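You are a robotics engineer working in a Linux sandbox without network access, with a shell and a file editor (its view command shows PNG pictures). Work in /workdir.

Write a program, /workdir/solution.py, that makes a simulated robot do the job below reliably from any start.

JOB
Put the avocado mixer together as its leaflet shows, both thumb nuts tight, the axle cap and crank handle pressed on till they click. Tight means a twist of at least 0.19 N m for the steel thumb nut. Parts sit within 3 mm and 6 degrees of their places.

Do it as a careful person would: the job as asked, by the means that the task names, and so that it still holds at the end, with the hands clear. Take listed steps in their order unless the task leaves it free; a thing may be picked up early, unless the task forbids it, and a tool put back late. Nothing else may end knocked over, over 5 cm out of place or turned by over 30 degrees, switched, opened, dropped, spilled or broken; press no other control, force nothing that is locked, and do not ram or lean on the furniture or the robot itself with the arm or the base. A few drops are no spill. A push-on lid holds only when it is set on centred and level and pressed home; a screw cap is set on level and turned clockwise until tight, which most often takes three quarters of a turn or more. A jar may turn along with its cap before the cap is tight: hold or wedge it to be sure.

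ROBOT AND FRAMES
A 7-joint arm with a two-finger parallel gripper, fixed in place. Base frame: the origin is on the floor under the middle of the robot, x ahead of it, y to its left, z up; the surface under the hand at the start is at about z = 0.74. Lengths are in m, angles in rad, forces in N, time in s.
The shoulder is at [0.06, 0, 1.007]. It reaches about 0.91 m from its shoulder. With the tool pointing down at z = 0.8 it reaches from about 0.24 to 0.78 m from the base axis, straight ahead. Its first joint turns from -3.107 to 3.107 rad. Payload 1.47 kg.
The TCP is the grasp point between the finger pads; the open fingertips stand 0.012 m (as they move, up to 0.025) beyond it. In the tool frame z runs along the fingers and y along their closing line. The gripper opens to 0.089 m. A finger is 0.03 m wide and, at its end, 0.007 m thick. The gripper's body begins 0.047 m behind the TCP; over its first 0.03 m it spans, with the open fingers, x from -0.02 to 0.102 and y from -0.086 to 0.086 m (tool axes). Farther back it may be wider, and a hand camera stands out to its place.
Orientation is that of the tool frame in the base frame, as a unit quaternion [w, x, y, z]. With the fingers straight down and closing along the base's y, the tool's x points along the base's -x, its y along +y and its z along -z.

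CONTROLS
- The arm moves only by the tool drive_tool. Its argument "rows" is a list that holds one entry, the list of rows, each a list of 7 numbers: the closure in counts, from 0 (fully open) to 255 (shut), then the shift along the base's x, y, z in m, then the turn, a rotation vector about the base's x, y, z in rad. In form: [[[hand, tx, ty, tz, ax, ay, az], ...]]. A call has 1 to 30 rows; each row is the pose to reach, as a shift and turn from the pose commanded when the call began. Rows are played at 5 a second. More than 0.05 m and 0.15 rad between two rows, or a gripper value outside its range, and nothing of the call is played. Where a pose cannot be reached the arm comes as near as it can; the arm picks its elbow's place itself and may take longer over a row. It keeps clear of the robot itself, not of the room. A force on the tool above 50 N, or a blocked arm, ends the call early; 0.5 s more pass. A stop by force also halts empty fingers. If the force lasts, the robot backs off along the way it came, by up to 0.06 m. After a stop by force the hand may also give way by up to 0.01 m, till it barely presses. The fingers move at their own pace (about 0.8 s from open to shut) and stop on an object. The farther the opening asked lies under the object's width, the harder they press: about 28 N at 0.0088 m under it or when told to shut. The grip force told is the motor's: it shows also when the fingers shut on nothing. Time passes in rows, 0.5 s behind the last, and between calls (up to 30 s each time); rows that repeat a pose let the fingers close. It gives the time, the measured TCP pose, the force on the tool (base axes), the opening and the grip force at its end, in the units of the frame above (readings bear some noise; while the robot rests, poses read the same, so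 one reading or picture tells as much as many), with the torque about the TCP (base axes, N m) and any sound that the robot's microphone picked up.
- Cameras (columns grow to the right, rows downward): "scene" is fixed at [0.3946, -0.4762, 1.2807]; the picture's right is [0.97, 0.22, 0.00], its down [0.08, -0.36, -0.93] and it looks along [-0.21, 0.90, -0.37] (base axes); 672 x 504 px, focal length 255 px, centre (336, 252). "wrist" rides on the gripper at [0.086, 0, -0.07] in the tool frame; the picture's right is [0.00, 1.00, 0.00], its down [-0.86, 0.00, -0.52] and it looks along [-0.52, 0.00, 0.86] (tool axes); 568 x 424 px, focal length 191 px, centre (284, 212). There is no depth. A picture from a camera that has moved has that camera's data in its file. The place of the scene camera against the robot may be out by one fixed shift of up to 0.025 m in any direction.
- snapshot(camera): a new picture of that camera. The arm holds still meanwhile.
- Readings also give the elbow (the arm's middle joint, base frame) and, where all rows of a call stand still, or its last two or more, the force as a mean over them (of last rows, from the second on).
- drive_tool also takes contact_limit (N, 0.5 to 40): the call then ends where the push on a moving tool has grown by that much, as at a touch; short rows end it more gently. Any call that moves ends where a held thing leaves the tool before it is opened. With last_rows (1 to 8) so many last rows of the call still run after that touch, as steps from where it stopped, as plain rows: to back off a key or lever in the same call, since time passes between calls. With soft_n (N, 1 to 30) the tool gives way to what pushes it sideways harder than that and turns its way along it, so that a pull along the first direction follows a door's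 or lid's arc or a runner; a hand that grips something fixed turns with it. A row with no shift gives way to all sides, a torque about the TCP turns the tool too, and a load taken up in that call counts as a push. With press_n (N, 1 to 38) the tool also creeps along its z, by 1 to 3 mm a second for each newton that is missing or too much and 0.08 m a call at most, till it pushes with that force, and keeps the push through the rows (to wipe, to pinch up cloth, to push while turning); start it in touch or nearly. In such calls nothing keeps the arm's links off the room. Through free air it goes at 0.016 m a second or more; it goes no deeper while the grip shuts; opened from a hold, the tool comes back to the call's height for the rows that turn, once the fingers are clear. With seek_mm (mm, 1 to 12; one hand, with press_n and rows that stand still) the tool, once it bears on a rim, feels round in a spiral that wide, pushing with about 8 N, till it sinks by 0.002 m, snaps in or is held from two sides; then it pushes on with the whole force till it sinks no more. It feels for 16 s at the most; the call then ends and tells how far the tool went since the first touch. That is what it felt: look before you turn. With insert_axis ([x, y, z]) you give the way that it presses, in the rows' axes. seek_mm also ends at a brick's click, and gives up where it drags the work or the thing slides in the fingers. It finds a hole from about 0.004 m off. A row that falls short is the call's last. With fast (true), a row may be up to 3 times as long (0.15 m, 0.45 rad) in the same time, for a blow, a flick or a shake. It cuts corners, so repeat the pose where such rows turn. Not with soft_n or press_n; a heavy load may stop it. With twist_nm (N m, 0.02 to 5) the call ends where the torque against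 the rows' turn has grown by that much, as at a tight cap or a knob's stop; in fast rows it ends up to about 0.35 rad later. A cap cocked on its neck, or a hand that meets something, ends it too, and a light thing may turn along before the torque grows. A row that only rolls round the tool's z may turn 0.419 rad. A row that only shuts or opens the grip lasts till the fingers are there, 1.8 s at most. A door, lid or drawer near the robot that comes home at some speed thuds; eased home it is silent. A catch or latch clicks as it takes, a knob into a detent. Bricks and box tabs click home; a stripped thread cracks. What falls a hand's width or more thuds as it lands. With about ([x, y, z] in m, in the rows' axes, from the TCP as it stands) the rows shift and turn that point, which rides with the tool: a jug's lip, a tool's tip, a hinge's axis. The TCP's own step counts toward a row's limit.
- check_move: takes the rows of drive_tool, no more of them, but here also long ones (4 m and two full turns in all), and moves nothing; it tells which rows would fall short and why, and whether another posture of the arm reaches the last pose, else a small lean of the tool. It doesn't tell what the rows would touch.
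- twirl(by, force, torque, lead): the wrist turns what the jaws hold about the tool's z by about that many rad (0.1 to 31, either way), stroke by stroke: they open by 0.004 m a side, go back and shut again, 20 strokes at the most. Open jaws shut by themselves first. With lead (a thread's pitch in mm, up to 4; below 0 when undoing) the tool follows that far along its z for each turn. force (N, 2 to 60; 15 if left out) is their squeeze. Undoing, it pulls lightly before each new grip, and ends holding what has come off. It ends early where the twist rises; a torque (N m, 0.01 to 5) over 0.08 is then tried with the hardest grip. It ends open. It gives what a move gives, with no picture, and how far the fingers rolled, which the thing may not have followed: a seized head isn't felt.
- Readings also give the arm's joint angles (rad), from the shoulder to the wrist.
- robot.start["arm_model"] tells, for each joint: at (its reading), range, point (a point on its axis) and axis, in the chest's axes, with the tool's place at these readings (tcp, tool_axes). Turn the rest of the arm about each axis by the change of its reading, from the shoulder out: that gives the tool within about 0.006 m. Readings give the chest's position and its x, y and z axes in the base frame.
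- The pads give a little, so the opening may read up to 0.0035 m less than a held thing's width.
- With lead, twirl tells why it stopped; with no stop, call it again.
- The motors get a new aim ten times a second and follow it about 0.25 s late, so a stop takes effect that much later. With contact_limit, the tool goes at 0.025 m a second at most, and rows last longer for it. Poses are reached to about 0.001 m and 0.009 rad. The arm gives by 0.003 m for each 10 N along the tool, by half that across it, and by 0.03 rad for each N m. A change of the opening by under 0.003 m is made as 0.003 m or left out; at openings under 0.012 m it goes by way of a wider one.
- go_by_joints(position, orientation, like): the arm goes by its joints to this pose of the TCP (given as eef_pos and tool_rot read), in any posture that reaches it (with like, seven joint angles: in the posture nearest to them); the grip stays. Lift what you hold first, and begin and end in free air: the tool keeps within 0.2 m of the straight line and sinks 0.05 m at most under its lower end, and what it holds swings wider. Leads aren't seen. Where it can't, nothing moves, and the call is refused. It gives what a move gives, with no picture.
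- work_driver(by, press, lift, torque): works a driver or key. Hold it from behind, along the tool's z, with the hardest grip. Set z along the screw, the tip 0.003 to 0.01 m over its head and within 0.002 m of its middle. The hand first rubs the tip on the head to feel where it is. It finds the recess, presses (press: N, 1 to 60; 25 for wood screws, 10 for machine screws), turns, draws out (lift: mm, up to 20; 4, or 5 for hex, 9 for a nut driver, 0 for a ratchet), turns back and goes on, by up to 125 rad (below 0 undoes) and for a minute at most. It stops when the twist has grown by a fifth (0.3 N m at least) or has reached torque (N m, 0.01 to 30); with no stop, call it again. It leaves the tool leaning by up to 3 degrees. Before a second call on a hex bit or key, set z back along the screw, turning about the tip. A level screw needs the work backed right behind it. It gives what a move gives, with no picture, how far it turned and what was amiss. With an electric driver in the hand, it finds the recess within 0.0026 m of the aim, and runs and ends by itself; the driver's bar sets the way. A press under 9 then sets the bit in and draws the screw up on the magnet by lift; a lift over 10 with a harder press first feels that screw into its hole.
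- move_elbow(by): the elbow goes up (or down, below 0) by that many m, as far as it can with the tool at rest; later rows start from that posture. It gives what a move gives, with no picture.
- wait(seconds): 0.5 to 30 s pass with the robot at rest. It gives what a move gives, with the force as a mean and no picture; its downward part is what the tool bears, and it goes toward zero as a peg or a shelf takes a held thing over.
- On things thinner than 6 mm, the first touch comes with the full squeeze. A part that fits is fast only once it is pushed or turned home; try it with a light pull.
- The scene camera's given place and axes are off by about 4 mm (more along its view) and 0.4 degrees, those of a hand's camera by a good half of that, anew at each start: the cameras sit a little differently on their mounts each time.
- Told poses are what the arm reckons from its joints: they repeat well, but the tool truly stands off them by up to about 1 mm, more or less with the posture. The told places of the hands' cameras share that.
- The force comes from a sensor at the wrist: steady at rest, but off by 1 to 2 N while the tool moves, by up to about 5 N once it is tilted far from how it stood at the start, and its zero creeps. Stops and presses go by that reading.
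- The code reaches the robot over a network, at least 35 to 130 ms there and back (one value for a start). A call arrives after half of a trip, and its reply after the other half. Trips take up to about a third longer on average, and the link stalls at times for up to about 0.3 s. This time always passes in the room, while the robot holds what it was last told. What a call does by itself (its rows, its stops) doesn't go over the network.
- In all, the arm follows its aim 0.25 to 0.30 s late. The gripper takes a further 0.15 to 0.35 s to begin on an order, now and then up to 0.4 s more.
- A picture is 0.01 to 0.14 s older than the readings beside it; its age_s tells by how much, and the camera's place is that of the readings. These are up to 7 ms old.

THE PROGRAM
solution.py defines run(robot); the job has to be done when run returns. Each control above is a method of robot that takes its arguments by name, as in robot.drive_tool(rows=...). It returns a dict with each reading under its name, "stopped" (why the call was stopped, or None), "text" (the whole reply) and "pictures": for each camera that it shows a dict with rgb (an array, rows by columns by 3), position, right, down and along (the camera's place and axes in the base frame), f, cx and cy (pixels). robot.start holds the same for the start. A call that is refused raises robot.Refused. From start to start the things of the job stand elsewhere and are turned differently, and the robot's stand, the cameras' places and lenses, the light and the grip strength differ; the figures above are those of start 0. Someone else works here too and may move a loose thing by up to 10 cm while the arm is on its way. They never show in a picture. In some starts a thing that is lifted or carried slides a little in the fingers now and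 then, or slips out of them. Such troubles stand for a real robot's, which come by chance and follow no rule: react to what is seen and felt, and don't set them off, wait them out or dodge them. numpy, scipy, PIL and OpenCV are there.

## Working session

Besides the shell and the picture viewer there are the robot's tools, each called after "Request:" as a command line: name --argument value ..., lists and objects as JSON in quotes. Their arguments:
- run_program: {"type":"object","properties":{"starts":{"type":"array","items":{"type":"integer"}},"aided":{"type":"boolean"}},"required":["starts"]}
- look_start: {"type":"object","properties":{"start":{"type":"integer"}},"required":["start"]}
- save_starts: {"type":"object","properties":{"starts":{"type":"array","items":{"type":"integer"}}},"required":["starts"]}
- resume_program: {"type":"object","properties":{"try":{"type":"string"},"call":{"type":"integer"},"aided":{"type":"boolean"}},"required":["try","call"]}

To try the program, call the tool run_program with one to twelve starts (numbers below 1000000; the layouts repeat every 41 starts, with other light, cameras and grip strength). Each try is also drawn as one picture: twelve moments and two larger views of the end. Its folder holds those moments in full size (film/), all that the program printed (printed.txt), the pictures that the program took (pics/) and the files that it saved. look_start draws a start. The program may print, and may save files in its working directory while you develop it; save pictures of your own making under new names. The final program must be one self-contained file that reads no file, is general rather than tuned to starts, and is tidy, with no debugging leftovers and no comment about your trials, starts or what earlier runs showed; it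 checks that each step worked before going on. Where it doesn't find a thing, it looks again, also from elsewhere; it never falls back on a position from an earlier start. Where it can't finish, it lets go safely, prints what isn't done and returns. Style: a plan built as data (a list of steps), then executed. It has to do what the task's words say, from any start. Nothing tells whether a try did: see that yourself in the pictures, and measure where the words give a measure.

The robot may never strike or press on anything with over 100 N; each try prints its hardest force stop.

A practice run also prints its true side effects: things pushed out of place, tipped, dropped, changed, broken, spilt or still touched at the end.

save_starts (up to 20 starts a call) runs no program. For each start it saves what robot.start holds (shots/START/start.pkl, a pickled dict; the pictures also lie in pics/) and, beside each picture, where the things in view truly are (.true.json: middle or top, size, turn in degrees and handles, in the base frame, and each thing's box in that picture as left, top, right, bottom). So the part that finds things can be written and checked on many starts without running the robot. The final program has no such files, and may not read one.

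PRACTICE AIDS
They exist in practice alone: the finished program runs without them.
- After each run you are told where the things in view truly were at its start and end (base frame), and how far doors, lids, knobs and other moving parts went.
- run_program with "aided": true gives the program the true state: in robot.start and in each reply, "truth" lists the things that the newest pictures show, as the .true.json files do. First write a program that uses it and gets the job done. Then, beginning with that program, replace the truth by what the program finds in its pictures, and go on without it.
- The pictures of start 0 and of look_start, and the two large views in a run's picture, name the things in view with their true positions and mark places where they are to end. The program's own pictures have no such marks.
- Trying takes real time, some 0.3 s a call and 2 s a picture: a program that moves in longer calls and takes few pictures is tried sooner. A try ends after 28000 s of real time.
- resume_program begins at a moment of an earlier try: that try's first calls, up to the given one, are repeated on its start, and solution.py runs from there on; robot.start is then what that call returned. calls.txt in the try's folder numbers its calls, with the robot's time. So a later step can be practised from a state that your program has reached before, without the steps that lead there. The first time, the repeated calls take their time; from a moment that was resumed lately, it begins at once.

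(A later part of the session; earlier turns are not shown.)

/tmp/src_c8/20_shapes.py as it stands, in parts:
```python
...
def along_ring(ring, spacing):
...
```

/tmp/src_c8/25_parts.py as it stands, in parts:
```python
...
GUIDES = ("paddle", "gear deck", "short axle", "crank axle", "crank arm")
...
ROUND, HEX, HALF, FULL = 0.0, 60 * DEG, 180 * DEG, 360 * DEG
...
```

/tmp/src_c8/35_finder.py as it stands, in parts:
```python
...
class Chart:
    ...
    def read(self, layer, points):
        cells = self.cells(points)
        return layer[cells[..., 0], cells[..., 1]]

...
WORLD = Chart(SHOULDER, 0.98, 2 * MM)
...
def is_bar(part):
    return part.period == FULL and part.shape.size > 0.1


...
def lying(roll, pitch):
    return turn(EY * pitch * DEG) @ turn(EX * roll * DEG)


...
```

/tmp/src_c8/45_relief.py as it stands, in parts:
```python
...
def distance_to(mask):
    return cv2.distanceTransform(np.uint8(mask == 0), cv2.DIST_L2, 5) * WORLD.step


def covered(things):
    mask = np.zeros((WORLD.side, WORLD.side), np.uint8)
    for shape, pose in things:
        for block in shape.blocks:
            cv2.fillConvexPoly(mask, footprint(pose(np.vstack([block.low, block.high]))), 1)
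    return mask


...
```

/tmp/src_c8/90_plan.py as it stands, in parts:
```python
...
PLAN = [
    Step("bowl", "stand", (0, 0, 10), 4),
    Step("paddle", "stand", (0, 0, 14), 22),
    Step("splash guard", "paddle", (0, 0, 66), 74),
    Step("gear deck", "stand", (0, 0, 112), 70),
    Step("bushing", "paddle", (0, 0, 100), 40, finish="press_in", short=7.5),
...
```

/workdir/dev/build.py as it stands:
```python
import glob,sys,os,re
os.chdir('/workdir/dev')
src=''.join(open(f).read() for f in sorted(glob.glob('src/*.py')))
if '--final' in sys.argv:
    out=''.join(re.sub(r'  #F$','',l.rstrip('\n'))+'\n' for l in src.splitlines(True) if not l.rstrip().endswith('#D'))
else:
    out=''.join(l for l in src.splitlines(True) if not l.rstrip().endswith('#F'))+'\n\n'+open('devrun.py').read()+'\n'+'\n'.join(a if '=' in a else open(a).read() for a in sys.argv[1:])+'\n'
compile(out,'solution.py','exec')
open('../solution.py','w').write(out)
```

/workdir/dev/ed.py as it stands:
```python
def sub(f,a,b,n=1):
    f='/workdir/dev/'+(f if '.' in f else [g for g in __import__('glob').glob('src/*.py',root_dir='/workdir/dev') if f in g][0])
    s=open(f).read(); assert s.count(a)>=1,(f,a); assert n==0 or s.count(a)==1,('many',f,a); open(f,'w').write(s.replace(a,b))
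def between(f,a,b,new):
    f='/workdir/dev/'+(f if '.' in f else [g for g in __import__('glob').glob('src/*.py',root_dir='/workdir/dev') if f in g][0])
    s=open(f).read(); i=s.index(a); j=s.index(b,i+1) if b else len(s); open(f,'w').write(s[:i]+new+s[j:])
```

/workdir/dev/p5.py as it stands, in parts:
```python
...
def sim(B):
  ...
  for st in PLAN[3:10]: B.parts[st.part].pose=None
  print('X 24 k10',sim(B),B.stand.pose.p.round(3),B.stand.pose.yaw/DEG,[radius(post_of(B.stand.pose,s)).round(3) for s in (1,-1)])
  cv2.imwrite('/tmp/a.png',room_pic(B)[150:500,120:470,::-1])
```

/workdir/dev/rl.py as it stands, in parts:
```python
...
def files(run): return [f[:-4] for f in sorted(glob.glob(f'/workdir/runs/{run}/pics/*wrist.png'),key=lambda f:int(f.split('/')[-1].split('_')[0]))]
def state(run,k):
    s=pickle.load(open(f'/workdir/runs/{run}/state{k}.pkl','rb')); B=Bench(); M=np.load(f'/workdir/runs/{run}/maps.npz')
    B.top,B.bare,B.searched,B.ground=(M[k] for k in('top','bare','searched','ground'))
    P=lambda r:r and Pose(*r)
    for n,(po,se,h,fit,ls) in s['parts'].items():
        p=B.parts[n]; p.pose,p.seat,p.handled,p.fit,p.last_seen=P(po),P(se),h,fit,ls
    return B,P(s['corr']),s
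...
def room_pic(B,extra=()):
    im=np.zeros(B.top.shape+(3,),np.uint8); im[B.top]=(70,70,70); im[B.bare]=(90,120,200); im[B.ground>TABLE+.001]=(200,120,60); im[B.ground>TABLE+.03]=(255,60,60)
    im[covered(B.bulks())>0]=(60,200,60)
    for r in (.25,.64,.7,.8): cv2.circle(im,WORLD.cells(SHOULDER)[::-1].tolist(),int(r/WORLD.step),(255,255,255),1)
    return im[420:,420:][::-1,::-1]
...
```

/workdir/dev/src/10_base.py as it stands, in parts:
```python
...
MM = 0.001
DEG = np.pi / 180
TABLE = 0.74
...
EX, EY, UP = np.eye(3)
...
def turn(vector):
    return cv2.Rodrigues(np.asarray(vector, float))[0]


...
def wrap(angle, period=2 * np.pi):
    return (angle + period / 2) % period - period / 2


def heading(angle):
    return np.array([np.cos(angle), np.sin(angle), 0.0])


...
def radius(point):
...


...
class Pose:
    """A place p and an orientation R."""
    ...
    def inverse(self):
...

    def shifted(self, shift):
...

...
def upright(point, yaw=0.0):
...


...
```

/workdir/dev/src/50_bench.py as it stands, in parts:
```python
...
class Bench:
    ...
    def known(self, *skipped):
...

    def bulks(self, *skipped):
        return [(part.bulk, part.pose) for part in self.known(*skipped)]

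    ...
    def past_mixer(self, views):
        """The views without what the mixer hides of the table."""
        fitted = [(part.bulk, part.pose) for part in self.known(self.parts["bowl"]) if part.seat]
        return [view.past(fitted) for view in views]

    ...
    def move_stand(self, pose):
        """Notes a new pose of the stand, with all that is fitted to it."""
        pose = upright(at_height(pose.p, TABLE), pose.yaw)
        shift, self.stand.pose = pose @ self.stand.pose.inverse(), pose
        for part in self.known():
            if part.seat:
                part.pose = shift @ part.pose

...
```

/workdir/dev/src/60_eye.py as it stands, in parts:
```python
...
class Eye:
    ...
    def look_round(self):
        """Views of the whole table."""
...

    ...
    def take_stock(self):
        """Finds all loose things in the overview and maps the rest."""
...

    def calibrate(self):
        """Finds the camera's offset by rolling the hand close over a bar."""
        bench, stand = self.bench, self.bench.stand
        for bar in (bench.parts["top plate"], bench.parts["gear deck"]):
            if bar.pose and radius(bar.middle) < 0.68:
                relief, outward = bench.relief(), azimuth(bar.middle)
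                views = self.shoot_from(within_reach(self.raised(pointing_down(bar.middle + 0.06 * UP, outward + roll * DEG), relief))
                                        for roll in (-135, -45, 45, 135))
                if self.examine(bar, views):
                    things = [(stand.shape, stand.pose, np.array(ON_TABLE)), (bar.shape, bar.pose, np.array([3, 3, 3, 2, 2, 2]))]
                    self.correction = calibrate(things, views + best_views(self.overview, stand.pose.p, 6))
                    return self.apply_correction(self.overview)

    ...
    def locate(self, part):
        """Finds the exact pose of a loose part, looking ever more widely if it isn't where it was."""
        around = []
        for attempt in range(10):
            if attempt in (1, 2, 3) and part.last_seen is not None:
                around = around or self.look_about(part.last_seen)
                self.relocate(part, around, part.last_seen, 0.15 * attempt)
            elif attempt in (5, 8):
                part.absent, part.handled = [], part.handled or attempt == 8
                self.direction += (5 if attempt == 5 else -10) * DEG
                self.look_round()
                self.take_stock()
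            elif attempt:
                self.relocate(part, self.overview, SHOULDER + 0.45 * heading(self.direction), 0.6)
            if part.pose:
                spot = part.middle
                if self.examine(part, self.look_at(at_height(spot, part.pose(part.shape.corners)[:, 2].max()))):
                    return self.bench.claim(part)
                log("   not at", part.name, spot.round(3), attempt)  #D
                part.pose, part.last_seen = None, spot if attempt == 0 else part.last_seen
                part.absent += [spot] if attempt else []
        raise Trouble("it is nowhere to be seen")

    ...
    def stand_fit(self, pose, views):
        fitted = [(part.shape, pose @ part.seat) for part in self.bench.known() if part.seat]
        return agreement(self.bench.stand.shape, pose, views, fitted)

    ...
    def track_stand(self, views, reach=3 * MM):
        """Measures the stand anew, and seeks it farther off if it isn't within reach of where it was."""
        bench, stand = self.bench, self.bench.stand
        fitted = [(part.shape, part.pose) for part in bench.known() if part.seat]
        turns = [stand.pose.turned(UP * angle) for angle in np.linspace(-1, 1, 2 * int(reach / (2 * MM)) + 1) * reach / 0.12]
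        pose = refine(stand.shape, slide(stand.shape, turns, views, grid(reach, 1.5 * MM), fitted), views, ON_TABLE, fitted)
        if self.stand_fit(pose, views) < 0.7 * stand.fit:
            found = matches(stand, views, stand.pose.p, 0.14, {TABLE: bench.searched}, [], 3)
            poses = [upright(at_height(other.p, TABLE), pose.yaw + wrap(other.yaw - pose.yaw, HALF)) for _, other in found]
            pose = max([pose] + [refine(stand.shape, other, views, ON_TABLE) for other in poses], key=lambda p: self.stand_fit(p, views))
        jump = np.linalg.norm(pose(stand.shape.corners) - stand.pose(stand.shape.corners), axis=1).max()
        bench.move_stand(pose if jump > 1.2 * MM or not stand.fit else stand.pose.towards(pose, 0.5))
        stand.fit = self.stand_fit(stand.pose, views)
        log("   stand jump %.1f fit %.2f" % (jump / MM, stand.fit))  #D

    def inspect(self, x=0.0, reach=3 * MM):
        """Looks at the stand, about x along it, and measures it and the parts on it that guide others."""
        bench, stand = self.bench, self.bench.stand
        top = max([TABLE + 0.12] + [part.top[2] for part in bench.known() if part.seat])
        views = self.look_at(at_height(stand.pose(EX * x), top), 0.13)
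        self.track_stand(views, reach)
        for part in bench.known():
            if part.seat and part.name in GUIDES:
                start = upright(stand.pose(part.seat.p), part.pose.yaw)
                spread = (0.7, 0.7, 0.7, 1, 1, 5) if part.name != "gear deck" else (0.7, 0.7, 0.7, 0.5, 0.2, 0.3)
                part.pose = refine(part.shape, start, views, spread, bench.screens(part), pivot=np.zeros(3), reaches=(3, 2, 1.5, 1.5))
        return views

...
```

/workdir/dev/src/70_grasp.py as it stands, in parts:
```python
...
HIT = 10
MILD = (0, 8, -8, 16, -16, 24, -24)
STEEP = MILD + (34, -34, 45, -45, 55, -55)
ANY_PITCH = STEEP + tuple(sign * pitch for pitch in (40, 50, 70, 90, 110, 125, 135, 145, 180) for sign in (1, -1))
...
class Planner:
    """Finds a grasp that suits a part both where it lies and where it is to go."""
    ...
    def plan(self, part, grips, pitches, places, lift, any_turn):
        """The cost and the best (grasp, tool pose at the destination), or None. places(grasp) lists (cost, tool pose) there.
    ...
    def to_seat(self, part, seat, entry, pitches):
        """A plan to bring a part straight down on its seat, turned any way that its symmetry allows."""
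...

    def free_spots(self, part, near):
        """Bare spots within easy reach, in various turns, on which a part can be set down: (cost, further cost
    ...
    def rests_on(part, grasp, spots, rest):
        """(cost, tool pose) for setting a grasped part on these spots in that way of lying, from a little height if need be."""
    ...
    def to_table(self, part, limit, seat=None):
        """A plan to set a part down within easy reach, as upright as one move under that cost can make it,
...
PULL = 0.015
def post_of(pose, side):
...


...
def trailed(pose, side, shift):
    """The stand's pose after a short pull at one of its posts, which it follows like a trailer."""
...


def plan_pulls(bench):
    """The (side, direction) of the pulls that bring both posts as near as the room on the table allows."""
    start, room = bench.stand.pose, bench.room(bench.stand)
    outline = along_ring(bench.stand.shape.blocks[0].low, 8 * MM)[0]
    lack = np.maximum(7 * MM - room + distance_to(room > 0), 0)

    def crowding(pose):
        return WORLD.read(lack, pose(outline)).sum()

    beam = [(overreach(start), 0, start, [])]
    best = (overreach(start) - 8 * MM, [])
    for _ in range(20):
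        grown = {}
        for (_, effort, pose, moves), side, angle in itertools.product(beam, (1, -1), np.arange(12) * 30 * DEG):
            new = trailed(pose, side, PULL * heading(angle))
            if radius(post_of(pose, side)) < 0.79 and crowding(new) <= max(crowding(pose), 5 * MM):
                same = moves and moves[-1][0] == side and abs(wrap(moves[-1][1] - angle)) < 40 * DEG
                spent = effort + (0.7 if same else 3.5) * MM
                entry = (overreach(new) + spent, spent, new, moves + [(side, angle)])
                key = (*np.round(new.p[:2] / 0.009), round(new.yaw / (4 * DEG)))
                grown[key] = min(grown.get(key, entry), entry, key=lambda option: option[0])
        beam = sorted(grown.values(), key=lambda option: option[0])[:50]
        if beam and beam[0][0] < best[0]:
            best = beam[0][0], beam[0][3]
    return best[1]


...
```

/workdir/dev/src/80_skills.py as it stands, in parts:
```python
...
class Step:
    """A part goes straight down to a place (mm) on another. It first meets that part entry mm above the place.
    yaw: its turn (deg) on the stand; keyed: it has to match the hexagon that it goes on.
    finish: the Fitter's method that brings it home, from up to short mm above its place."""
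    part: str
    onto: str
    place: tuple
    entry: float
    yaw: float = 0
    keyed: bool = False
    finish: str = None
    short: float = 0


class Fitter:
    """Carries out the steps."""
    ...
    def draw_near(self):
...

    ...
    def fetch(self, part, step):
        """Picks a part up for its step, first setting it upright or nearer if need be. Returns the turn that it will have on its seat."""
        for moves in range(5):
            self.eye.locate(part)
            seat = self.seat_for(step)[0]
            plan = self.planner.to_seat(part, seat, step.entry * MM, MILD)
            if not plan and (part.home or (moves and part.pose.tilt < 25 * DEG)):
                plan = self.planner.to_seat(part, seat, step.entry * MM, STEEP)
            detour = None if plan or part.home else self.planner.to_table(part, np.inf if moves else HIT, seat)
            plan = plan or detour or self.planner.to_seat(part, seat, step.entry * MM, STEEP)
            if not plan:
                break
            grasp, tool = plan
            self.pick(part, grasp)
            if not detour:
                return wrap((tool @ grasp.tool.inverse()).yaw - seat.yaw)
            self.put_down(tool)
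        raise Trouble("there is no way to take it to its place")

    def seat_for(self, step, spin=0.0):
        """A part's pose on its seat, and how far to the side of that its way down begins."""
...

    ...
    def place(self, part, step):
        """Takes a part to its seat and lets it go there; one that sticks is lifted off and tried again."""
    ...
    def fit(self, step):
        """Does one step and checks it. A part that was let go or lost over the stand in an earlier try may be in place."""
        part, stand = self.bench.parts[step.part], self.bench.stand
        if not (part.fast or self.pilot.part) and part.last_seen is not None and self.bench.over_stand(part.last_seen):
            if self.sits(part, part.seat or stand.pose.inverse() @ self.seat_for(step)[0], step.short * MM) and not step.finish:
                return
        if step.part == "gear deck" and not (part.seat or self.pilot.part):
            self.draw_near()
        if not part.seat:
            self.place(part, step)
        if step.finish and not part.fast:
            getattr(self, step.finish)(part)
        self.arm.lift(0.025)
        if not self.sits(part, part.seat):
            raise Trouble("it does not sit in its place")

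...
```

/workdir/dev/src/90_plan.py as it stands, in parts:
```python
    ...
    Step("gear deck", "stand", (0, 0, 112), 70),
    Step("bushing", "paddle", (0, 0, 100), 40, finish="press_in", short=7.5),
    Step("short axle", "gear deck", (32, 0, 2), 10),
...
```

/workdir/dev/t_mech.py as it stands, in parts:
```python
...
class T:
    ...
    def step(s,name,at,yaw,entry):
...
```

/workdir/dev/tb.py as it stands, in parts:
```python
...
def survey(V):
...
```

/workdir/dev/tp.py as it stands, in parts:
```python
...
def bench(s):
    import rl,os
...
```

```bash
cd /workdir/dev; sed -i 's/radius(post_of(B.stand.pose,s)).round(3)/round(radius(post_of(B.stand.pose,s)),3)/; s/^  for run in sorted(.*$/  for run in []:/' p5.py; python p5.py | grep '^X'; grep -h "^pulls" ../runs/028_start10/log.txt | cut -c1-60; grep -h "plan \(first\|second\)\|stroke" ../runs/028_start10/log.txt | cut -c1-100;  grep -H "^pulls [1-9]" ../runs/03[01]_*/log.txt ../runs/02[58]_*/log.txt | cut -c9-40 | awk '{print $1,$2}' | tr '\n' ';'
```

```text
X 24 k3 115->115 (0) [0.524 0.507 0.74 ] -82.67021413200378
X 24 k10 115->115 (0) [0.524 0.507 0.74 ] -82.67021413200378 [0.627, 0.755]
pulls 83 [(1, 240), (1, 240), (1, 210), (1, 210)]
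pulls 53 []
pulls 53 [(1, 180), (1, 210), (1, 240), (1, 270), (1, 300)]
pulls 13 []
   plan first sleeve 7 3.4 pitch 0 17 [ 0.  0. 30.] roll 2 -5
   plan second sleeve 7 2.9 pitch 0 17 [ 0.  0. 30.] roll 10 -77
   plan first nut 7 0.6 pitch 0 26 [0.  0.  8.4] roll 37 -5
   stroke 260 from 130 lean 0
   plan second nut 7 0.7 pitch 0 26 [0.  0.  8.4] roll 3 -77
   stroke 90 from -30 lean 0
030_start16/log.txt:pulls 53;030_start16/log.txt:pulls 29;030_start16/log.txt:pulls 15;030_start16/log.txt:pulls 2;030_start16/log.txt:pulls 2;031_start20/log.txt:pulls 5;031_start20/log.txt:pulls 5;031_start21/log.txt:pulls 118;031_start21/log.txt:pulls 83;031_start21/log.txt:pulls 78;031_start21/log.txt:pulls 34;031_start22/log.txt:pulls 95;031_start22/log.txt:pulls 78;031_start22/log.txt:pulls 70;031_start22/log.txt:pulls 44;031_start22/log.txt:pulls 3;031_start22/log.txt:pulls 3;031_start23/log.txt:pulls 15;031_start23/log.txt:pulls 3;031_start23/log.txt:pulls 3;031_start24/log.txt:pulls 200;031_start24/log.txt:pulls 149;031_start24/log.txt:pulls 148;031_start24/log.txt:pulls 149;031_start24/log.txt:pulls 132;031_start24/log.txt:pulls 115;031_start24/log.txt:pulls 115;031_start24/log.txt:pulls 58;031_start24/log.txt:pulls 3;031_start24/log.txt:pulls 3;031_start24/log.txt:pulls 3;031_start24/log.txt:pulls 3;031_start24/log.txt:pulls 3;031_start26/log.txt:pulls 63;031_start26/log.txt:pulls 7;031_start26/log.txt:pulls 7;031_start27/log.txt:pulls 109;031_start27/log.txt:pulls 65;031_start27/log.txt:pulls 52;031_start27/log.txt:pulls 25;025_start11/log.txt:pulls 150;025_start11/log.txt:pulls 99;025_start11/log.txt:pulls 52;025_start11/log.txt:pulls 17;025_start13/log.txt:pulls 173;025_start13/log.txt:pulls 139;025_start13/log.txt:pulls 133;025_start13/log.txt:pulls 128;025_start13/log.txt:pulls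 90;025_start13/log.txt:pulls 43;025_start13/log.txt:pulls 7;025_start13/log.txt:pulls 7;025_start4/log.txt:pulls 132;025_start4/log.txt:pulls 106;025_start4/log.txt:pulls 97;025_start4/log.txt:pulls 99;025_start4/log.txt:pulls 54;025_start4/log.txt:pulls 10;028_start1/log.txt:pulls 174;028_start1/log.txt:pulls 151;028_start1/log.txt:pulls 97;028_start1/log.txt:pulls 49;028_start1/log.txt:pulls 43;028_start10/log.txt:pulls 83;028_start10/log.txt:pulls 53;028_start10/log.txt:pulls 53;028_start10/log.txt:pulls 13;028_start11/log.txt:pulls 150;028_start11/log.txt:pulls 141;028_start11/log.txt:pulls 98;028_start11/log.txt:pulls 56;028_start11/log.txt:pulls 7;028_start11/log.txt:pulls 7;028_start16/log.txt:pulls 53;028_start16/log.txt:pulls 29;028_start16/log.txt:pulls 15;028_start16/log.txt:pulls 14;028_start4/log.txt:pulls 131;028_start4/log.txt:pulls 128;028_start4/log.txt:pulls 108;028_start4/log.txt:pulls 99;028_start4/log.txt:pulls 95;028_start4/log.txt:pulls 53;028_start4/log.txt:pulls 9;028_start4/log.txt:pulls 9;
```

View /tmp/a.png

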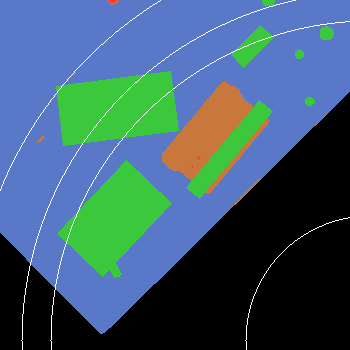

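```bash
cd /workdir/dev; cat > p6.py <<'E'
from rl import *
for run,k,gone in (('031_start24',3,10),('028_start10',3,3)):
    B,c,s=state(run,k)
    for st in PLAN[3:gone]: B.parts[st.part].pose=None
    start,room=B.stand.pose,B.room(B.stand)
    outline=along_ring(B.stand.shape.blocks[0].low,8*MM)[0]
    lack=np.maximum(7*MM-room+distance_to(room>0),0)
    print('X',run,WORLD.read(room,start(outline)).min(),WORLD.read(lack,start(outline)).sum())
    for side in (1,-1): print('X',side,[round(float(WORLD.read(lack,trailed(start,side,PULL*heading(a*30*DEG))(outline)).sum()/MM)) for a in range(12)])
    im=np.uint8(np.clip(room/.02,0,1)*255)[420:,420:][::-1,::-1]
    cv2.imwrite(f'/tmp/r{k+gone}.png',np.hstack([np.dstack([im]*3),room_pic(B)[...,::-1]])[100:561,:])
a=cv2.imread('/tmp/r13.png'); b=cv2.imread('/tmp/r6.png'); cv2.imwrite('/tmp/a.png',np.vstack([a,b]))
E
python p6.py | grep '^X'
```

```text
X 031_start24 0.0 0.0756062
X 1 [117, 116, 95, 75, 78, 97, 123, 137, 139, 106, 93, 105]
X -1 [118, 109, 88, 77, 79, 93, 108, 114, 107, 99, 105, 107]
X 028_start10 0.0 0.0734124
X 1 [84, 100, 118, 105, 87, 73, 98, 159, 179, 138, 90, 85]
X -1 [88, 109, 114, 101, 82, 77, 86, 147, 195, 146, 92, 80]
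```

View /tmp/a.png

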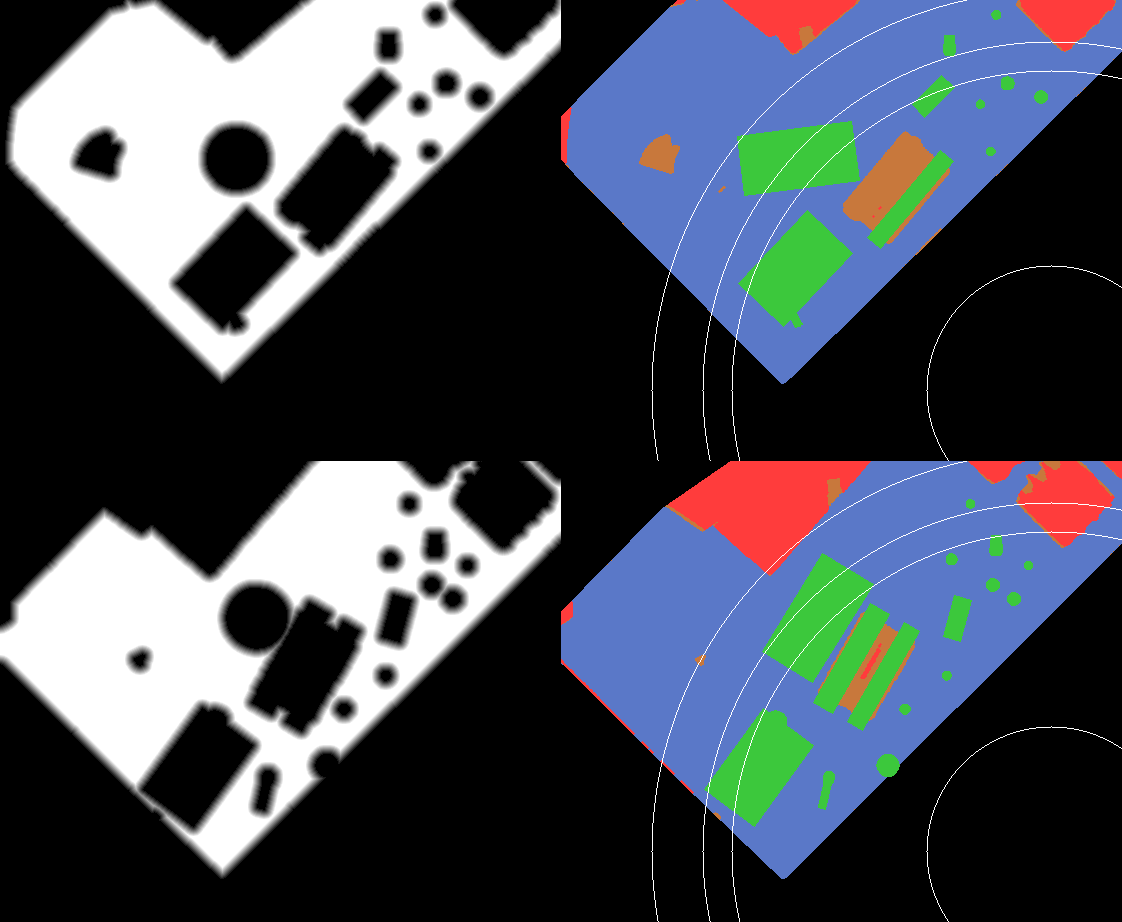

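```bash
cd /workdir/dev; cat > e_tmp.py <<'E'
from ed import *
sub('grasp','start, room = bench.stand.pose, bench.room(bench.stand)','start, room = bench.stand.pose, bench.room(bench.stand, *bench.fitted())')
sub('bench','''    def bulks(self, *skipped):''','''    def fitted(self):
        return [part for part in self.known() if part.seat]

    def bulks(self, *skipped):''')
sub('bench','''[(part.bulk, part.pose) for part in self.known(self.parts["bowl"]) if part.seat]''','''[(part.bulk, part.pose) for part in self.fitted() if part.name != "bowl"]''')
sub('bench','''        for part in self.known():
            if part.seat:
                part.pose = shift @ part.pose''','''        for part in self.fitted():
            part.pose = shift @ part.pose''')
sub('eye','for part in self.bench.known() if part.seat]','for part in self.bench.fitted()]')
sub('eye','for part in bench.known() if part.seat]','for part in bench.fitted()]',0)
sub('eye','''        for part in bench.known():
            if part.seat and part.name in GUIDES:''','''        for part in bench.fitted():
            if part.name in GUIDES:''')
E
python e_tmp.py; rm e_tmp.py; cat >> p5.py <<'E'
  B,c,s=state('028_start10',3)
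  print('X 10 k3',sim(B),B.stand.pose.p.round(3),B.stand.pose.yaw/DEG)
  for st in PLAN[3:10]: B.parts[st.part].pose=None
  print('X 10 k10',sim(B),B.stand.pose.p.round(3),B.stand.pose.yaw/DEG,[round(radius(post_of(B.stand.pose,s)),3) for s in (1,-1)])
E
python p5.py | grep '^X'
```

```text
X 24 k3 115->13 (4) [0.533 0.429 0.74 ] -44.44822315952809
X 24 k10 13->13 (0) [0.533 0.429 0.74 ] -44.44822315952809 [0.653, 0.641]
X 10 k3 53->30 (1) [0.475 0.493 0.74 ] -29.72891867727516
X 10 k10 30->30 (0) [0.475 0.493 0.74 ] -29.72891867727516 [0.67, 0.634]
```

```bash
cd /workdir/dev; cat > p6.py <<'E'
from p5 import *
def go(B,k):
    F=Fitter.__new__(Fitter); F.bench=B; P=Planner(B); step=PLAN[k]; part=B.parts[step.part]; seat=F.seat_for(step)[0]
    print('   plan: at',(B.stand.pose.inverse()(part.middle)/MM).round(),'%.0f'%(wrap(part.pose.yaw-B.stand.pose.yaw)/DEG))
    P.to_seat(part,seat,step.entry*MM,MILD) or P.to_seat(part,seat,step.entry*MM,STEEP); r=P.to_table(part,HIT,seat)
for run in ('031_start24','028_start10'):
    B,c,s=state(run,3); sim(B); go(B,3)
B,c,s=state('031_start24',3); B.move_stand(upright(np.array([.4925,.4405,TABLE]),-54.7*DEG)); d=B.parts['gear deck']; d.pose=upright(np.array([.48,.306,.755]),-42*DEG); go(B,3)
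B.parts['top plate'].pose=B.parts['top plate'].pose.shifted(np.array([-.01,-.03,0])); go(B,3)
B,c,s=state('031_start26',15); go(B,15)
E
python p6.py | grep 'plan'
```

```text
   plan: at [ 32. -96.  22.] 5
   plan gear deck 7 5.3 pitch -16 44 [35.   0.   7.8] roll -74 -83
   plan gear deck 31 inf
   plan: at [ 21. -95.  20.] -0
   plan gear deck 7 8.6 pitch 0 44 [70.   0.   7.8] roll -68 -73
   plan gear deck 31 9.5 pitch 0 44 [70.  0.  9.] roll 112 32
   plan: at [103. -88.  21.] 13
   plan gear deck 7 inf
   plan gear deck 13 inf
   plan gear deck 31 inf
   plan: at [103. -88.  21.] 13
   plan gear deck 7 2.5 pitch 0 44 [0. 0. 7.] roll -79 -101
   plan gear deck 31 inf
   plan: at [ 169. -250.   15.] 46
   plan crank arm 7 inf
   plan crank arm 13 inf
   plan crank arm 31 1.0 pitch -8 20 [ 0.  0. 17.] roll 6 95
```

```bash
cd /workdir/dev; cat > e_tmp.py <<'E'
from ed import *
sub('grasp','''    lack = np.maximum(7 * MM - room + distance_to(room > 0), 0)
''','''    lack = np.maximum(7 * MM - room + distance_to(room > 0), 0)
    if bench.fitted():
        bars = [(part.shape, part.pose) for part in bench.known() if is_bar(part) and not part.seat]
        lack = np.maximum(lack, 30 * MM - distance_to(covered(bars)))
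''')
sub('grasp','''    """The (side, direction) of the pulls that bring both posts as near as the room on the table allows."""''',
'''    """The (side, direction) of the pulls that bring both posts as near as the room on the table allows.
    With the bowl on it, the stand leaves room for the hand beside the bars."""''')
sub('skills','''        if step.part == "gear deck" and not (part.seat or self.pilot.part):''','''        if step.nearer and not (part.seat or self.pilot.part):''')
sub('skills','''    finish: the Fitter's method that brings it home, from up to short mm above its place."""''','''    finish: the Fitter's method that brings it home, from up to short mm above its place.
    nearer: the stand is first drawn nearer, into the room that the earlier parts have left."""''')
sub('skills','''    short: float = 0

''','''    short: float = 0
    nearer: bool = False

''')
sub('plan','finish="press_in", short=7.5),','finish="press_in", short=7.5, nearer=True),')
sub('skills','''            if not plan:
                break
            grasp, tool = plan''','''            if not plan:
                self.eye.survey(4 * DEG)
                self.draw_near()
                break
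            grasp, tool = plan''')
sub('eye','''                self.direction += (5 if attempt == 5 else -10) * DEG
                self.look_round()
                self.take_stock()
''','''                self.survey((5 if attempt == 5 else -10) * DEG)
''')
sub('eye','''    def calibrate(self):''','''    def survey(self, shift):
        """Looks over the whole table anew, from places that are shifted by that angle."""
        self.direction += shift
        self.look_round()
        self.take_stock()

    def calibrate(self):''')
E
python e_tmp.py; rm e_tmp.py; python build.py; cat > p6.py <<'E'
from p5 import *
for run in ('031_start24','028_start10','031_start21','031_start27'):
    B,c,s=state(run,3); B.parts['gear deck'].pose=B.stand.pose@upright(np.array([0,0,.112]),0); B.parts['gear deck'].seat=upright(np.array([0,0,.112]),0); print('X',run,sim(B))
E
python p6.py | grep '^X'
```

```text
X 031_start24 115->13 (4)
X 028_start10 53->30 (1)
X 031_start21 0->0 (0)
X 031_start27 0->0 (0)
```

Request:
resume_program --try "031_start28" --call 404 --aided true

```text
start 28: the program ran to its end; ended at 1903 s after 656 calls; force stops 0; side effects: none; picture: runs/032_start28/film.png
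truly, at the start (base frame, m): mixer stand middle [0.491, 0.448, 0.831], turned -42.0 degrees; mixer bowl middle [0.385, 0.703, 0.778], turned 61.0 degrees; splash guard middle [0.654, 0.312, 0.751], turned -48.0 degrees; mashing paddle middle [0.22, 0.583, 0.82], turned -45.0 degrees; gear deck middle [0.422, 0.354, 0.761], turned -42.0 degrees; top plate middle [0.372, 0.299, 0.758], turned -42.0 degrees; short axle middle [0.556, 0.262, 0.772], turned -46.0 degrees; crank axle middle [0.59, 0.228, 0.791], turned -46.0 degrees; brass bushing middle [0.534, 0.119, 0.749], turned 27.0 degrees; small gear middle [0.178, 0.456, 0.75], turned -29.0 degrees; double gear middle [0.08, 0.549, 0.758], turned 42.0 degrees; drive gear middle [0.128, 0.494, 0.758], turned 86.0 degrees; spacer sleeve middle [0.733, 0.359, 0.759], turned 133.0 degrees; spacer sleeve middle [0.826, 0.241, 0.759], turned 158.0 degrees; crank arm middle [0.221, 0.392, 0.755], turned 16.0 degrees; steel thumb nut middle [0.459, 0.171, 0.747], turned 76.0 degrees
truly, at the end (base frame, m): mixer stand middle [0.491, 0.448, 0.831], turned -42.0 degrees; mixer bowl middle [0.492, 0.448, 0.788], turned -101.0 degrees; splash guard middle [0.492, 0.448, 0.831], turned -31.0 degrees; mashing paddle middle [0.492, 0.448, 0.824], turned -44.0 degrees; gear deck middle [0.492, 0.448, 0.858], turned -42.0 degrees; top plate middle [0.491, 0.448, 0.905], turned -42.0 degrees; double gear middle [0.515, 0.426, 0.882], turned -80.0 degrees; drive gear middle [0.539, 0.405, 0.882], turned 82.0 degrees; spacer sleeve middle [0.417, 0.515, 0.883], turned -161.0 degrees; crank arm middle [0.516, 0.42, 0.928], turned 145.0 degrees; steel thumb nut middle [0.565, 0.381, 0.914], turned 36.0 degrees; steel thumb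 nut middle [0.417, 0.515, 0.914], turned 139.0 degrees; axle cap middle [0.504, 0.189, 0.749], turned 30.0 degrees; crank handle middle [0.493, 0.436, 0.951], turned -56.0 degrees; plate rest middle [0.395, 0.326, 0.747], turned -42.0 degrees; axle holder middle [0.573, 0.245, 0.748], turned -46.0 degrees
[first nut c415]   TROUBLE it slipped out of the fingers
[second nut c518]   TROUBLE it slipped out of the fingers
[second nut c530]   TROUBLE the fingers met something on their way down
[cap c784]   TROUBLE it slipped out of the fingers
[cap c855]   TROUBLE there is no way to take it to its place
[cap c921]   TROUBLE there is no way to take it to its place
[cap c991]   TROUBLE there is no way to take it to its place
[cap c1057]   TROUBLE there is no way to take it to its place
t=1903 calls=1060 cpu=164 mem=228M
Stopped at the cap: there is no way to take it to its place. Not fitted: cap.
```

```bash
cd /workdir/runs/032_start28; grep -v "turn \|twist\|tighten\|gap\|stand jump\|stayed" log.txt | cut -c1-150 | sed -n '1,42p'; echo ...; sed -n '/== 17/,$p' log.txt | head -24 | cut -c1-150
```

```text
resumed /workdir/runs/031_start28/state13.pkl
== 13 first nut call 404 t=695 cpu=1
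   search first nut 0.67
   located c408 p105 [0.738 0.1   0.747] r 0.69 fit 0.78 ERR [278.7 -70.8  -0.4] tilt 0/0
   plan first nut 7 1.4 pitch 0 26 [0.  0.  8.4] roll 127 -7
   there? 0.51 of 0.51, fit 0.78 [-0.8  0.   0. ]
   picked w 25.5 [ 0.  -0.  -0.7] [ 0.1 -0.1  0.8]
     >> 414 heard thud
     >> 414 stopped in row 17: the held thing left the tool; the commanded pose is now the measured one
  TROUBLE it slipped out of the fingers
     >> 418 out of reach, approached as far as the arm can row 1
   seated? 0.20 0.24 [-0.8  0.1 -1.9] [0.1 0.5 0.5] tilt 0.8
   seat c421 p108 ERR [-41.9 344.8 167.6] tilt 0/0 stand ERR [0.4 0.8 0. ] tilt 0/0 dyaw -0.1
   search first nut 0.45
   located c433 p114 [0.608 0.364 0.747] r 0.66 fit 0.77 ERR [149.1 192.5  -0.4] tilt 0/0
   plan first nut 7 4.1 pitch -16 26 [ 0.   0.  10.4] roll -77 -81
   there? 0.68 of 0.68, fit 0.77 [0.8 0.  0. ]
   picked w 25.9 [ 0.5 -0.  -0.2] [-0.  -0.1  0.7]
   hold 0.62 0.53 [0. 0. 0.] [0. 0. 0.]
   in hand c440 p116 ERR [-41.  344.8 193.9] tilt 0/0
   stroke 260 from 130 lean 0
     >> 451 out of reach, approached as far as the arm can row 1
== 14 second nut call 507 t=899 cpu=10
   search second nut 0.59
   located c511 p120 [0.46  0.172 0.747] r 0.43 fit 0.69 ERR [ 0.5  0.5 -0.4] tilt 0/0
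   plan second nut 7 0.9 pitch 0 26 [0.  0.  8.4] roll 7 -64
   there? 0.63 of 0.63, fit 0.69 [0.8 0.  0. ]
   picked w 25.2 [-0.2  0.  -0.4] [-0.   0.1  0.7]
     >> 517 stopped in row 8: the held thing left the tool; the commanded pose is now the measured one
  TROUBLE it slipped out of the fingers
   search second nut 0.30
   located c527 p125 [0.488 0.275 0.75 ] r 0.51 fit 0.52 ERR [-0.3  0.8 -0.7] tilt 165/164
   plan second nut 7 inf
   plan second nut 31 inf
   plan second nut 31 8.4 pitch 145 26 [0.  0.  6.4] roll 106 -84
   there? 0.38 of 0.38, fit 0.52 [0. 0. 0.]
  TROUBLE the fingers met something on their way down
   search second nut 0.30
   located c535 p128 [0.491 0.273 0.75 ] r 0.51 fit 0.54 ERR [-0.6  0.3  0.3] tilt 167/167
   plan second nut 7 inf
   plan second nut 31 inf
   plan second nut 31 9.0 pitch -125 26 [0.  0.  6.4] roll -71 -80
...
== 17 cap call 773 t=1357 cpu=34
   search cap 0.63
   located c777 p155 [0.673 0.095 0.748] r 0.62 fit 0.68 
   plan cap 7 0.6 pitch 0 18 [0.  0.  7.6] roll 6 -82
   there? 0.62 of 0.62, fit 0.68 [ 0.  -0.8  0. ]
   picked w 17.8 [-0.  -0.  -0.2] [0.  0.1 0.8]
     >> 783 stopped in row 13: the held thing left the tool; the commanded pose is now the measured one
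  TROUBLE it slipped out of the fingers
   search cap 0.45
   located c793 p160 [0.572 0.29  0.749] r 0.59 fit 0.58 
   plan cap 7 inf
   plan cap 31 inf
   plan cap 31 5.4 pitch -70 18 [0.  0.  6.8] roll 10 -83
   there? 0.56 of 0.56, fit 0.58 [-0.8 -0.8 -0. ]
   picked w 17.8 [0.2 0.  0. ] [0.  0.2 0.7]
     >> 800 out of reach, approached as far as the arm can row 1
   search cap 0.49
   located c807 p163 [0.503 0.191 0.748] r 0.48 fit 0.62 
   plan cap 7 inf
   plan cap 31 inf
   plan cap 31 1.1 pitch -72 15.4 [-2.   0.   7.7] roll 6 7
   there? 0.56 of 0.56, fit 0.62 [-0.8 -0.8 -0. ]
   picked w 15.2 [-0.   0.  -0.2] [-0.   0.1  0.7]
   search cap 0.53
```

```bash
cd /workdir/runs/032_start28; sed -n '/== 17/,$p' log.txt | sed -n '24,200p' | grep -v "there?\|search\|plan cap 7 inf" | head -48 | cut -c1-130; cd ../../dev; cat > p4.py <<'E'
from rl import *
run='032_start28'
fs=files(run)
ims=[cv2.imread(fs[k-104+(1 if fs[0].split('/')[-1].startswith('000') else 0)]+'.png')[60:330,134:434] for k in (159,160,162,163,165,166,168,169)]
cv2.imwrite('/tmp/a.png',cv2.resize(np.vstack([np.hstack(ims[:4]),np.hstack(ims[4:])]),None,fx=1.3,fy=1.3))
E
python p4.py
```

```text
   located c820 p166 [0.504 0.19  0.747] r 0.48 fit 0.61 
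   plan cap 31 inf
   plan cap 31 0.9 pitch 45 15.4 [-2.   0.   7.7] roll 7 7
   picked w 14.8 [ 0.5  0.  -0.3] [0.1 0.2 0.8]
   located c833 p169 [0.505 0.19  0.748] r 0.48 fit 0.64 
   plan cap 31 inf
   plan cap 31 0.8 pitch 45 15.4 [-2.   0.   7.7] roll 7 7
   picked w 15.2 [-0.1  0.  -0.5] [0.1 0.3 0.8]
   located c846 p172 [0.504 0.19  0.748] r 0.48 fit 0.63 
   plan cap 31 inf
   plan cap 31 0.7 pitch 45 15.4 [-2.   0.   7.7] roll 7 7
   picked w 14.8 [ 0.  -0.  -0.5] [0.  0.2 0.7]
  TROUBLE there is no way to take it to its place
   located c860 p175 [0.505 0.19  0.748] r 0.48 fit 0.65 
   plan cap 31 inf
   plan cap 31 0.7 pitch 45 15.4 [-2.   0.   7.7] roll 8 7
   picked w 15.2 [ 0.2  0.  -0.1] [0.2 0.2 0.7]
   located c873 p178 [0.504 0.19  0.748] r 0.48 fit 0.63 
   plan cap 31 inf
   plan cap 31 0.7 pitch 45 15.4 [-2.   0.   7.7] roll 8 7
   picked w 15.2 [-0.2 -0.  -0.6] [0.1 0.  0.8]
   located c886 p181 [0.505 0.191 0.747] r 0.48 fit 0.63 
   plan cap 31 inf
   plan cap 31 0.6 pitch 45 15.4 [-2.   0.   7.7] roll 8 7
   picked w 15.2 [-0.1  0.   0. ] [ 0.1 -0.   0.8]
   located c899 p184 [0.507 0.192 0.749] r 0.49 fit 0.66 
   plan cap 31 inf
   plan cap 31 0.7 pitch 45 15.4 [-2.   0.   7.7] roll 8 7
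   picked w 14.8 [ 0.1 -0.   0. ] [0.2 0.  0.8]
   located c912 p187 [0.504 0.19  0.747] r 0.48 fit 0.63 
   plan cap 31 inf
   plan cap 31 0.8 pitch 45 15.4 [-2.   0.   7.7] roll 7 7
   picked w 14.8 [-0.5 -0.   0.5] [ 0.  -0.1  0.7]
  TROUBLE there is no way to take it to its place
   located c926 p190 [0.504 0.19  0.748] r 0.48 fit 0.66 
   plan cap 31 inf
   plan cap 31 0.9 pitch 45 15.4 [-2.   0.   7.7] roll 8 7
   picked w 15.2 [-0.3  0.  -0.3] [ 0.2 -0.   1. ]
   located c939 p193 [0.504 0.189 0.748] r 0.48 fit 0.66 
   plan cap 31 inf
   plan cap 31 0.7 pitch 45 15.4 [-2.   0.   7.7] roll 8 7
   picked w 14.8 [-0.2 -0.  -0.8] [ 0.  -0.1  0.8]
   located c952 p196 [0.504 0.191 0.748] r 0.48 fit 0.64 
   plan cap 31 inf
   plan cap 31 0.8 pitch 45 15.4 [-2.   0.   7.7] roll 7 7
   picked w 14.8 [-0.   0.  -0.1] [ 0.  -0.1  0.9]
     >> 963 out of reach, approached as far as the arm can row 1
   located c966 p199 [0.504 0.191 0.748] r 0.48 fit 0.64 
```

View /tmp/a.png

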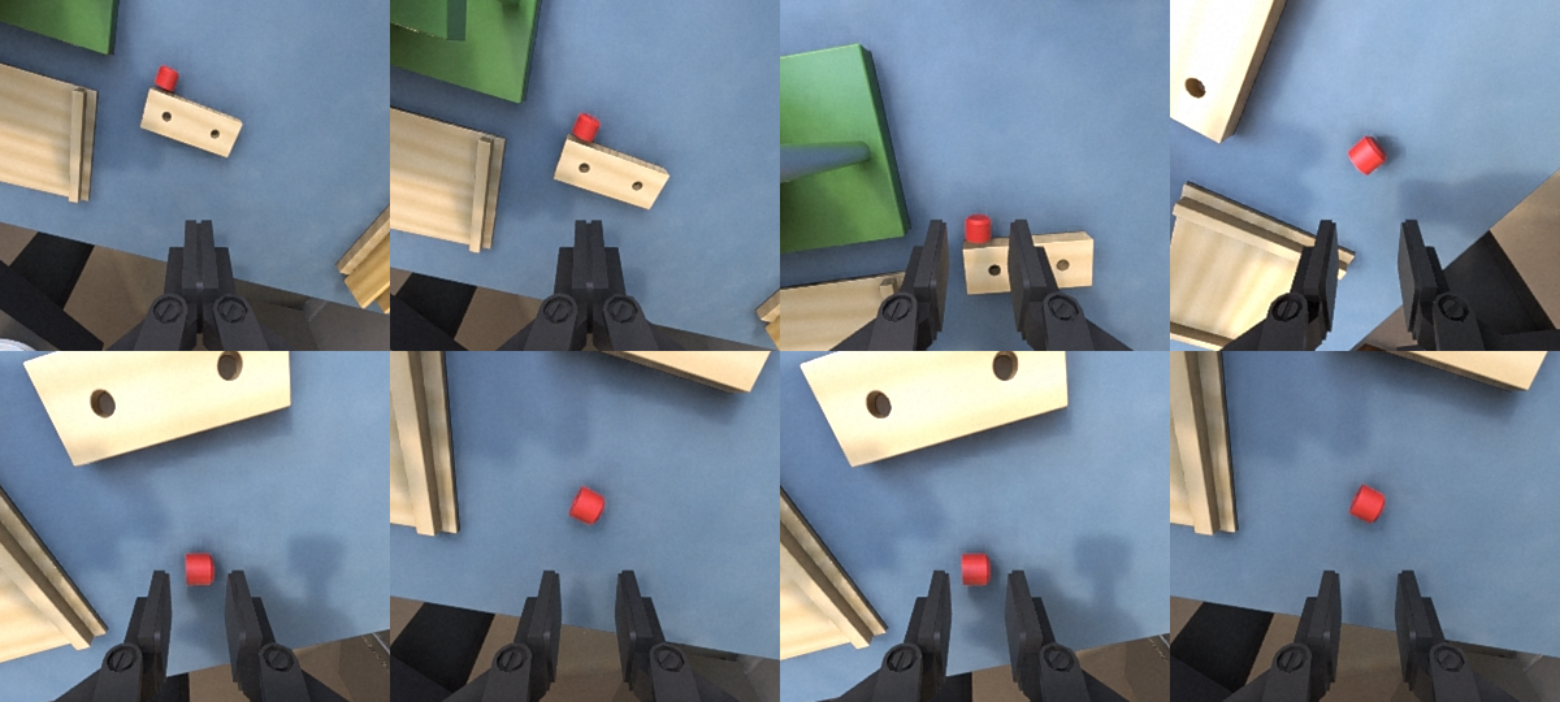

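```bash
cd /workdir/dev; cat > p7.py <<'E'
from rl import *
import rl
B,c,s=state('032_start28',17)
P=Planner(B)
def upright_cost(part,pose):
    part.pose=pose; spots=P.free_spots(part,part.middle)
    return P.plan(part,[*part.grips,*part.spare],ANY_PITCH,lambda g:P.rests_on(part,g,spots,min(part.rests,key=lambda a:np.hypot(*a))),.04,part.period<=HEX)[0]
def lie(part,rest,yaw,dz=0,dt=0,at=(.504,.19)):
    p=Pose(R=turn(UP*yaw*DEG)@lying(rest[0],rest[1]+dt)); p0=Pose(R=lying(*rest))
    h=p0(part.shape.middle)[2]-p0(part.shape.corners)[:,2].min()
    return p.shifted(np.array([*at,TABLE+h+dz*MM])-p(part.shape.middle))
if __name__=='__main__':
  for name in sys.argv[1:]:
    part=B.parts[name]; old=part.pose
    for rest in part.rests:
        if 60<np.hypot(*rest)<120:
            for dz,dt in ((0,0),(-1.5,0),(0,8),(0,-8)):
                print('X',name,rest,dz,dt,' '.join('%4.1f'%upright_cost(part,lie(part,rest,23+y,dz,dt)) for y in range(0,360,45)))
    part.pose=old
E
python p7.py cap "first nut" | grep '^X'
```

```text
X cap (0, 90) 0 0  inf  inf  inf  inf  inf  inf  inf  inf
X cap (0, 90) -1.5 0  inf  inf  inf  inf  inf  inf  inf  inf
X cap (0, 90) 0 8  inf  inf  inf  inf  inf  inf  inf  inf
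X cap (0, 90) 0 -8  8.4  9.4  8.5  inf  inf  inf  5.8  7.0
X first nut (0, 90) 0 0  6.9  9.8  6.2  inf  inf  inf  6.2  7.0
X first nut (0, 90) -1.5 0  6.9  9.8  7.3  inf  inf  inf  7.0  7.0
X first nut (0, 90) 0 8  7.5  inf 11.1  inf  inf  inf  7.5  7.4
X first nut (0, 90) 0 -8  4.1  5.3  4.3  5.4  inf  5.4  4.3  4.2
```

```bash
cd /workdir/dev; sed -n 1,200p src/20_shapes.py | grep -n "class Shape" -A32 | cut -c1-150; grep -n "class Pose" -A62 src/10_base.py | grep "def "
```

```text
84:class Shape:
85-    """A part as convex blocks, and the rims of its holes."""
86-
87-    def __init__(self, blocks, rims=(), spacing=1.5):
88-        self.blocks, self.rims, self.spacing = blocks, list(rims), spacing * MM
89-        rings = [(rim, 1.5) for rim in rims]
90-        for block in blocks:
91-            for ring in (block.low, block.high):
92-                if not any(ring.shape == known.shape and np.allclose(ring, known) for known, _ in rings):
93-                    rings.append((ring, block.weight))
94-        self.lines = [(*along_ring(ring, self.spacing), weight) for ring, weight in rings]
95-        self.lines += [(*along_line(a, b, self.spacing), block.weight)
96-                       for block in blocks if not block.round for a, b in zip(block.low, block.high)]
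97-        self.corners = np.vstack([ring for block in blocks for ring in (block.low, block.high)])
98-        self.skin = np.vstack([self.corners] + [points[::3] for points, _, _ in self.lines])
99-        self.height = self.corners[:, 2].max()
100-        self.peak = self.corners[self.corners[:, 2] == self.height].mean(0)
101-        self.middle = (self.corners.min(0) + self.corners.max(0)) / 2
102-        self.size = np.linalg.norm(self.corners - self.middle, axis=1).max()
103-
104-    def hides(self, points, eye, margin):
105-        return np.any([block.hides(points, eye, margin) for block in self.blocks], 0)
106-
107-    def distance(self, points):
108-        return np.min([block.distance(points) for block in self.blocks], 0)
109-
110-    def edges(self, eye):
111-        """Points, tangents and weights of the edges that the eye sees, all in the part's frame."""
112-        lines = self.lines + [(*along_line(a, b, self.spacing), block.weight)
113-                              for block in self.blocks if block.round for a, b in block.contour(eye)]
114-        points, tangents = (np.vstack([line[i] for line in lines]) for i in (0, 1))
115-        weights = np.concatenate([np.full(len(line[0]), line[2]) for line in lines])
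116-        seen = (weights > 0) & ~self.hides(points, eye, -0.15 * MM)
71-    def __init__(self, p=(0, 0, 0), R=None):
75-    def __matmul__(self, other):
78-    def __call__(self, points):
81-    def inverse(self):
84-    def shifted(self, shift):
87-    def at(self, z):
90-    def turned(self, vector, pivot=None):
95-    def towards(self, other, share):
98-    def angle_to(self, other):
102-    def axis(self):
106-    def yaw(self):
110-    def tilt(self):
114-def upright(point, yaw=0.0):
118-def pointing_down(point, yaw, pitch=0.0):
```

```bash
cd /workdir/dev; grep -n "def rests_on" -B1 -A16 src/70_grasp.py | cut -c1-170; grep -n "moves" src/80_skills.py | cut -c1-150; sed -n 88,94p src/10_base.py
```

```text
158-    @staticmethod
159:    def rests_on(part, grasp, spots, rest):
160-        """(cost, tool pose) for setting a grasped part on these spots in that way of lying, from a little height if need be."""
161-        turns = [turn(grasp.tool.R[:, 1] * sign * rest[1] * DEG) for sign in (1, -1)]
162-        if part.period > HEX or any(grasp.grip.frame):
163-            turns = [lying(*rest)]
164-        pose = Pose(R=min(turns, key=lambda rotation: rotation[2] @ grasp.tool.axis))
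165-        standing = pose.tilt < 25 * DEG
166-        pose = pose.turned(UP * (0 if standing else -bearing(pose.axis)))
167-        tool = pose.shifted(-at_height(pose(part.shape.middle), pose(part.shape.corners)[:, 2].min())) @ grasp.tool
168-        drop = max(0, 1.5 * MM - tool(hand_skin(grasp.width, grasp.opened))[:, 2].min())
169-        if drop > (7 if standing else 13) * MM or tool.axis[2] > -np.cos(MOST_LEAN) or abs(tool.R[2, 1]) > 0.35:
170-            return []
171-        return [(cost + 0.5 * drop / MM + (0 if standing else again), spot @ tool.shifted(UP * drop)) for cost, again, spot in spots]
172-
173-    def to_table(self, part, limit, seat=None):
174-        """A plan to set a part down within easy reach, as upright as one move under that cost can make it,
175-        and so turned that the wrist need not roll far between there and the seat."""
139:        for moves in range(5):
143:            if not plan and (part.home or (moves and part.pose.tilt < 25 * DEG)):
145:            detour = None if plan or part.home else self.planner.to_table(part, np.inf if moves else HIT, seat)
        return Pose(at_height(self.p, z), self.R)

    def turned(self, vector, pivot=None):
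        rotation = turn(vector)
        pivot = self.p if pivot is None else pivot
        return Pose(pivot + rotation @ (self.p - pivot), rotation @ self.R)
```

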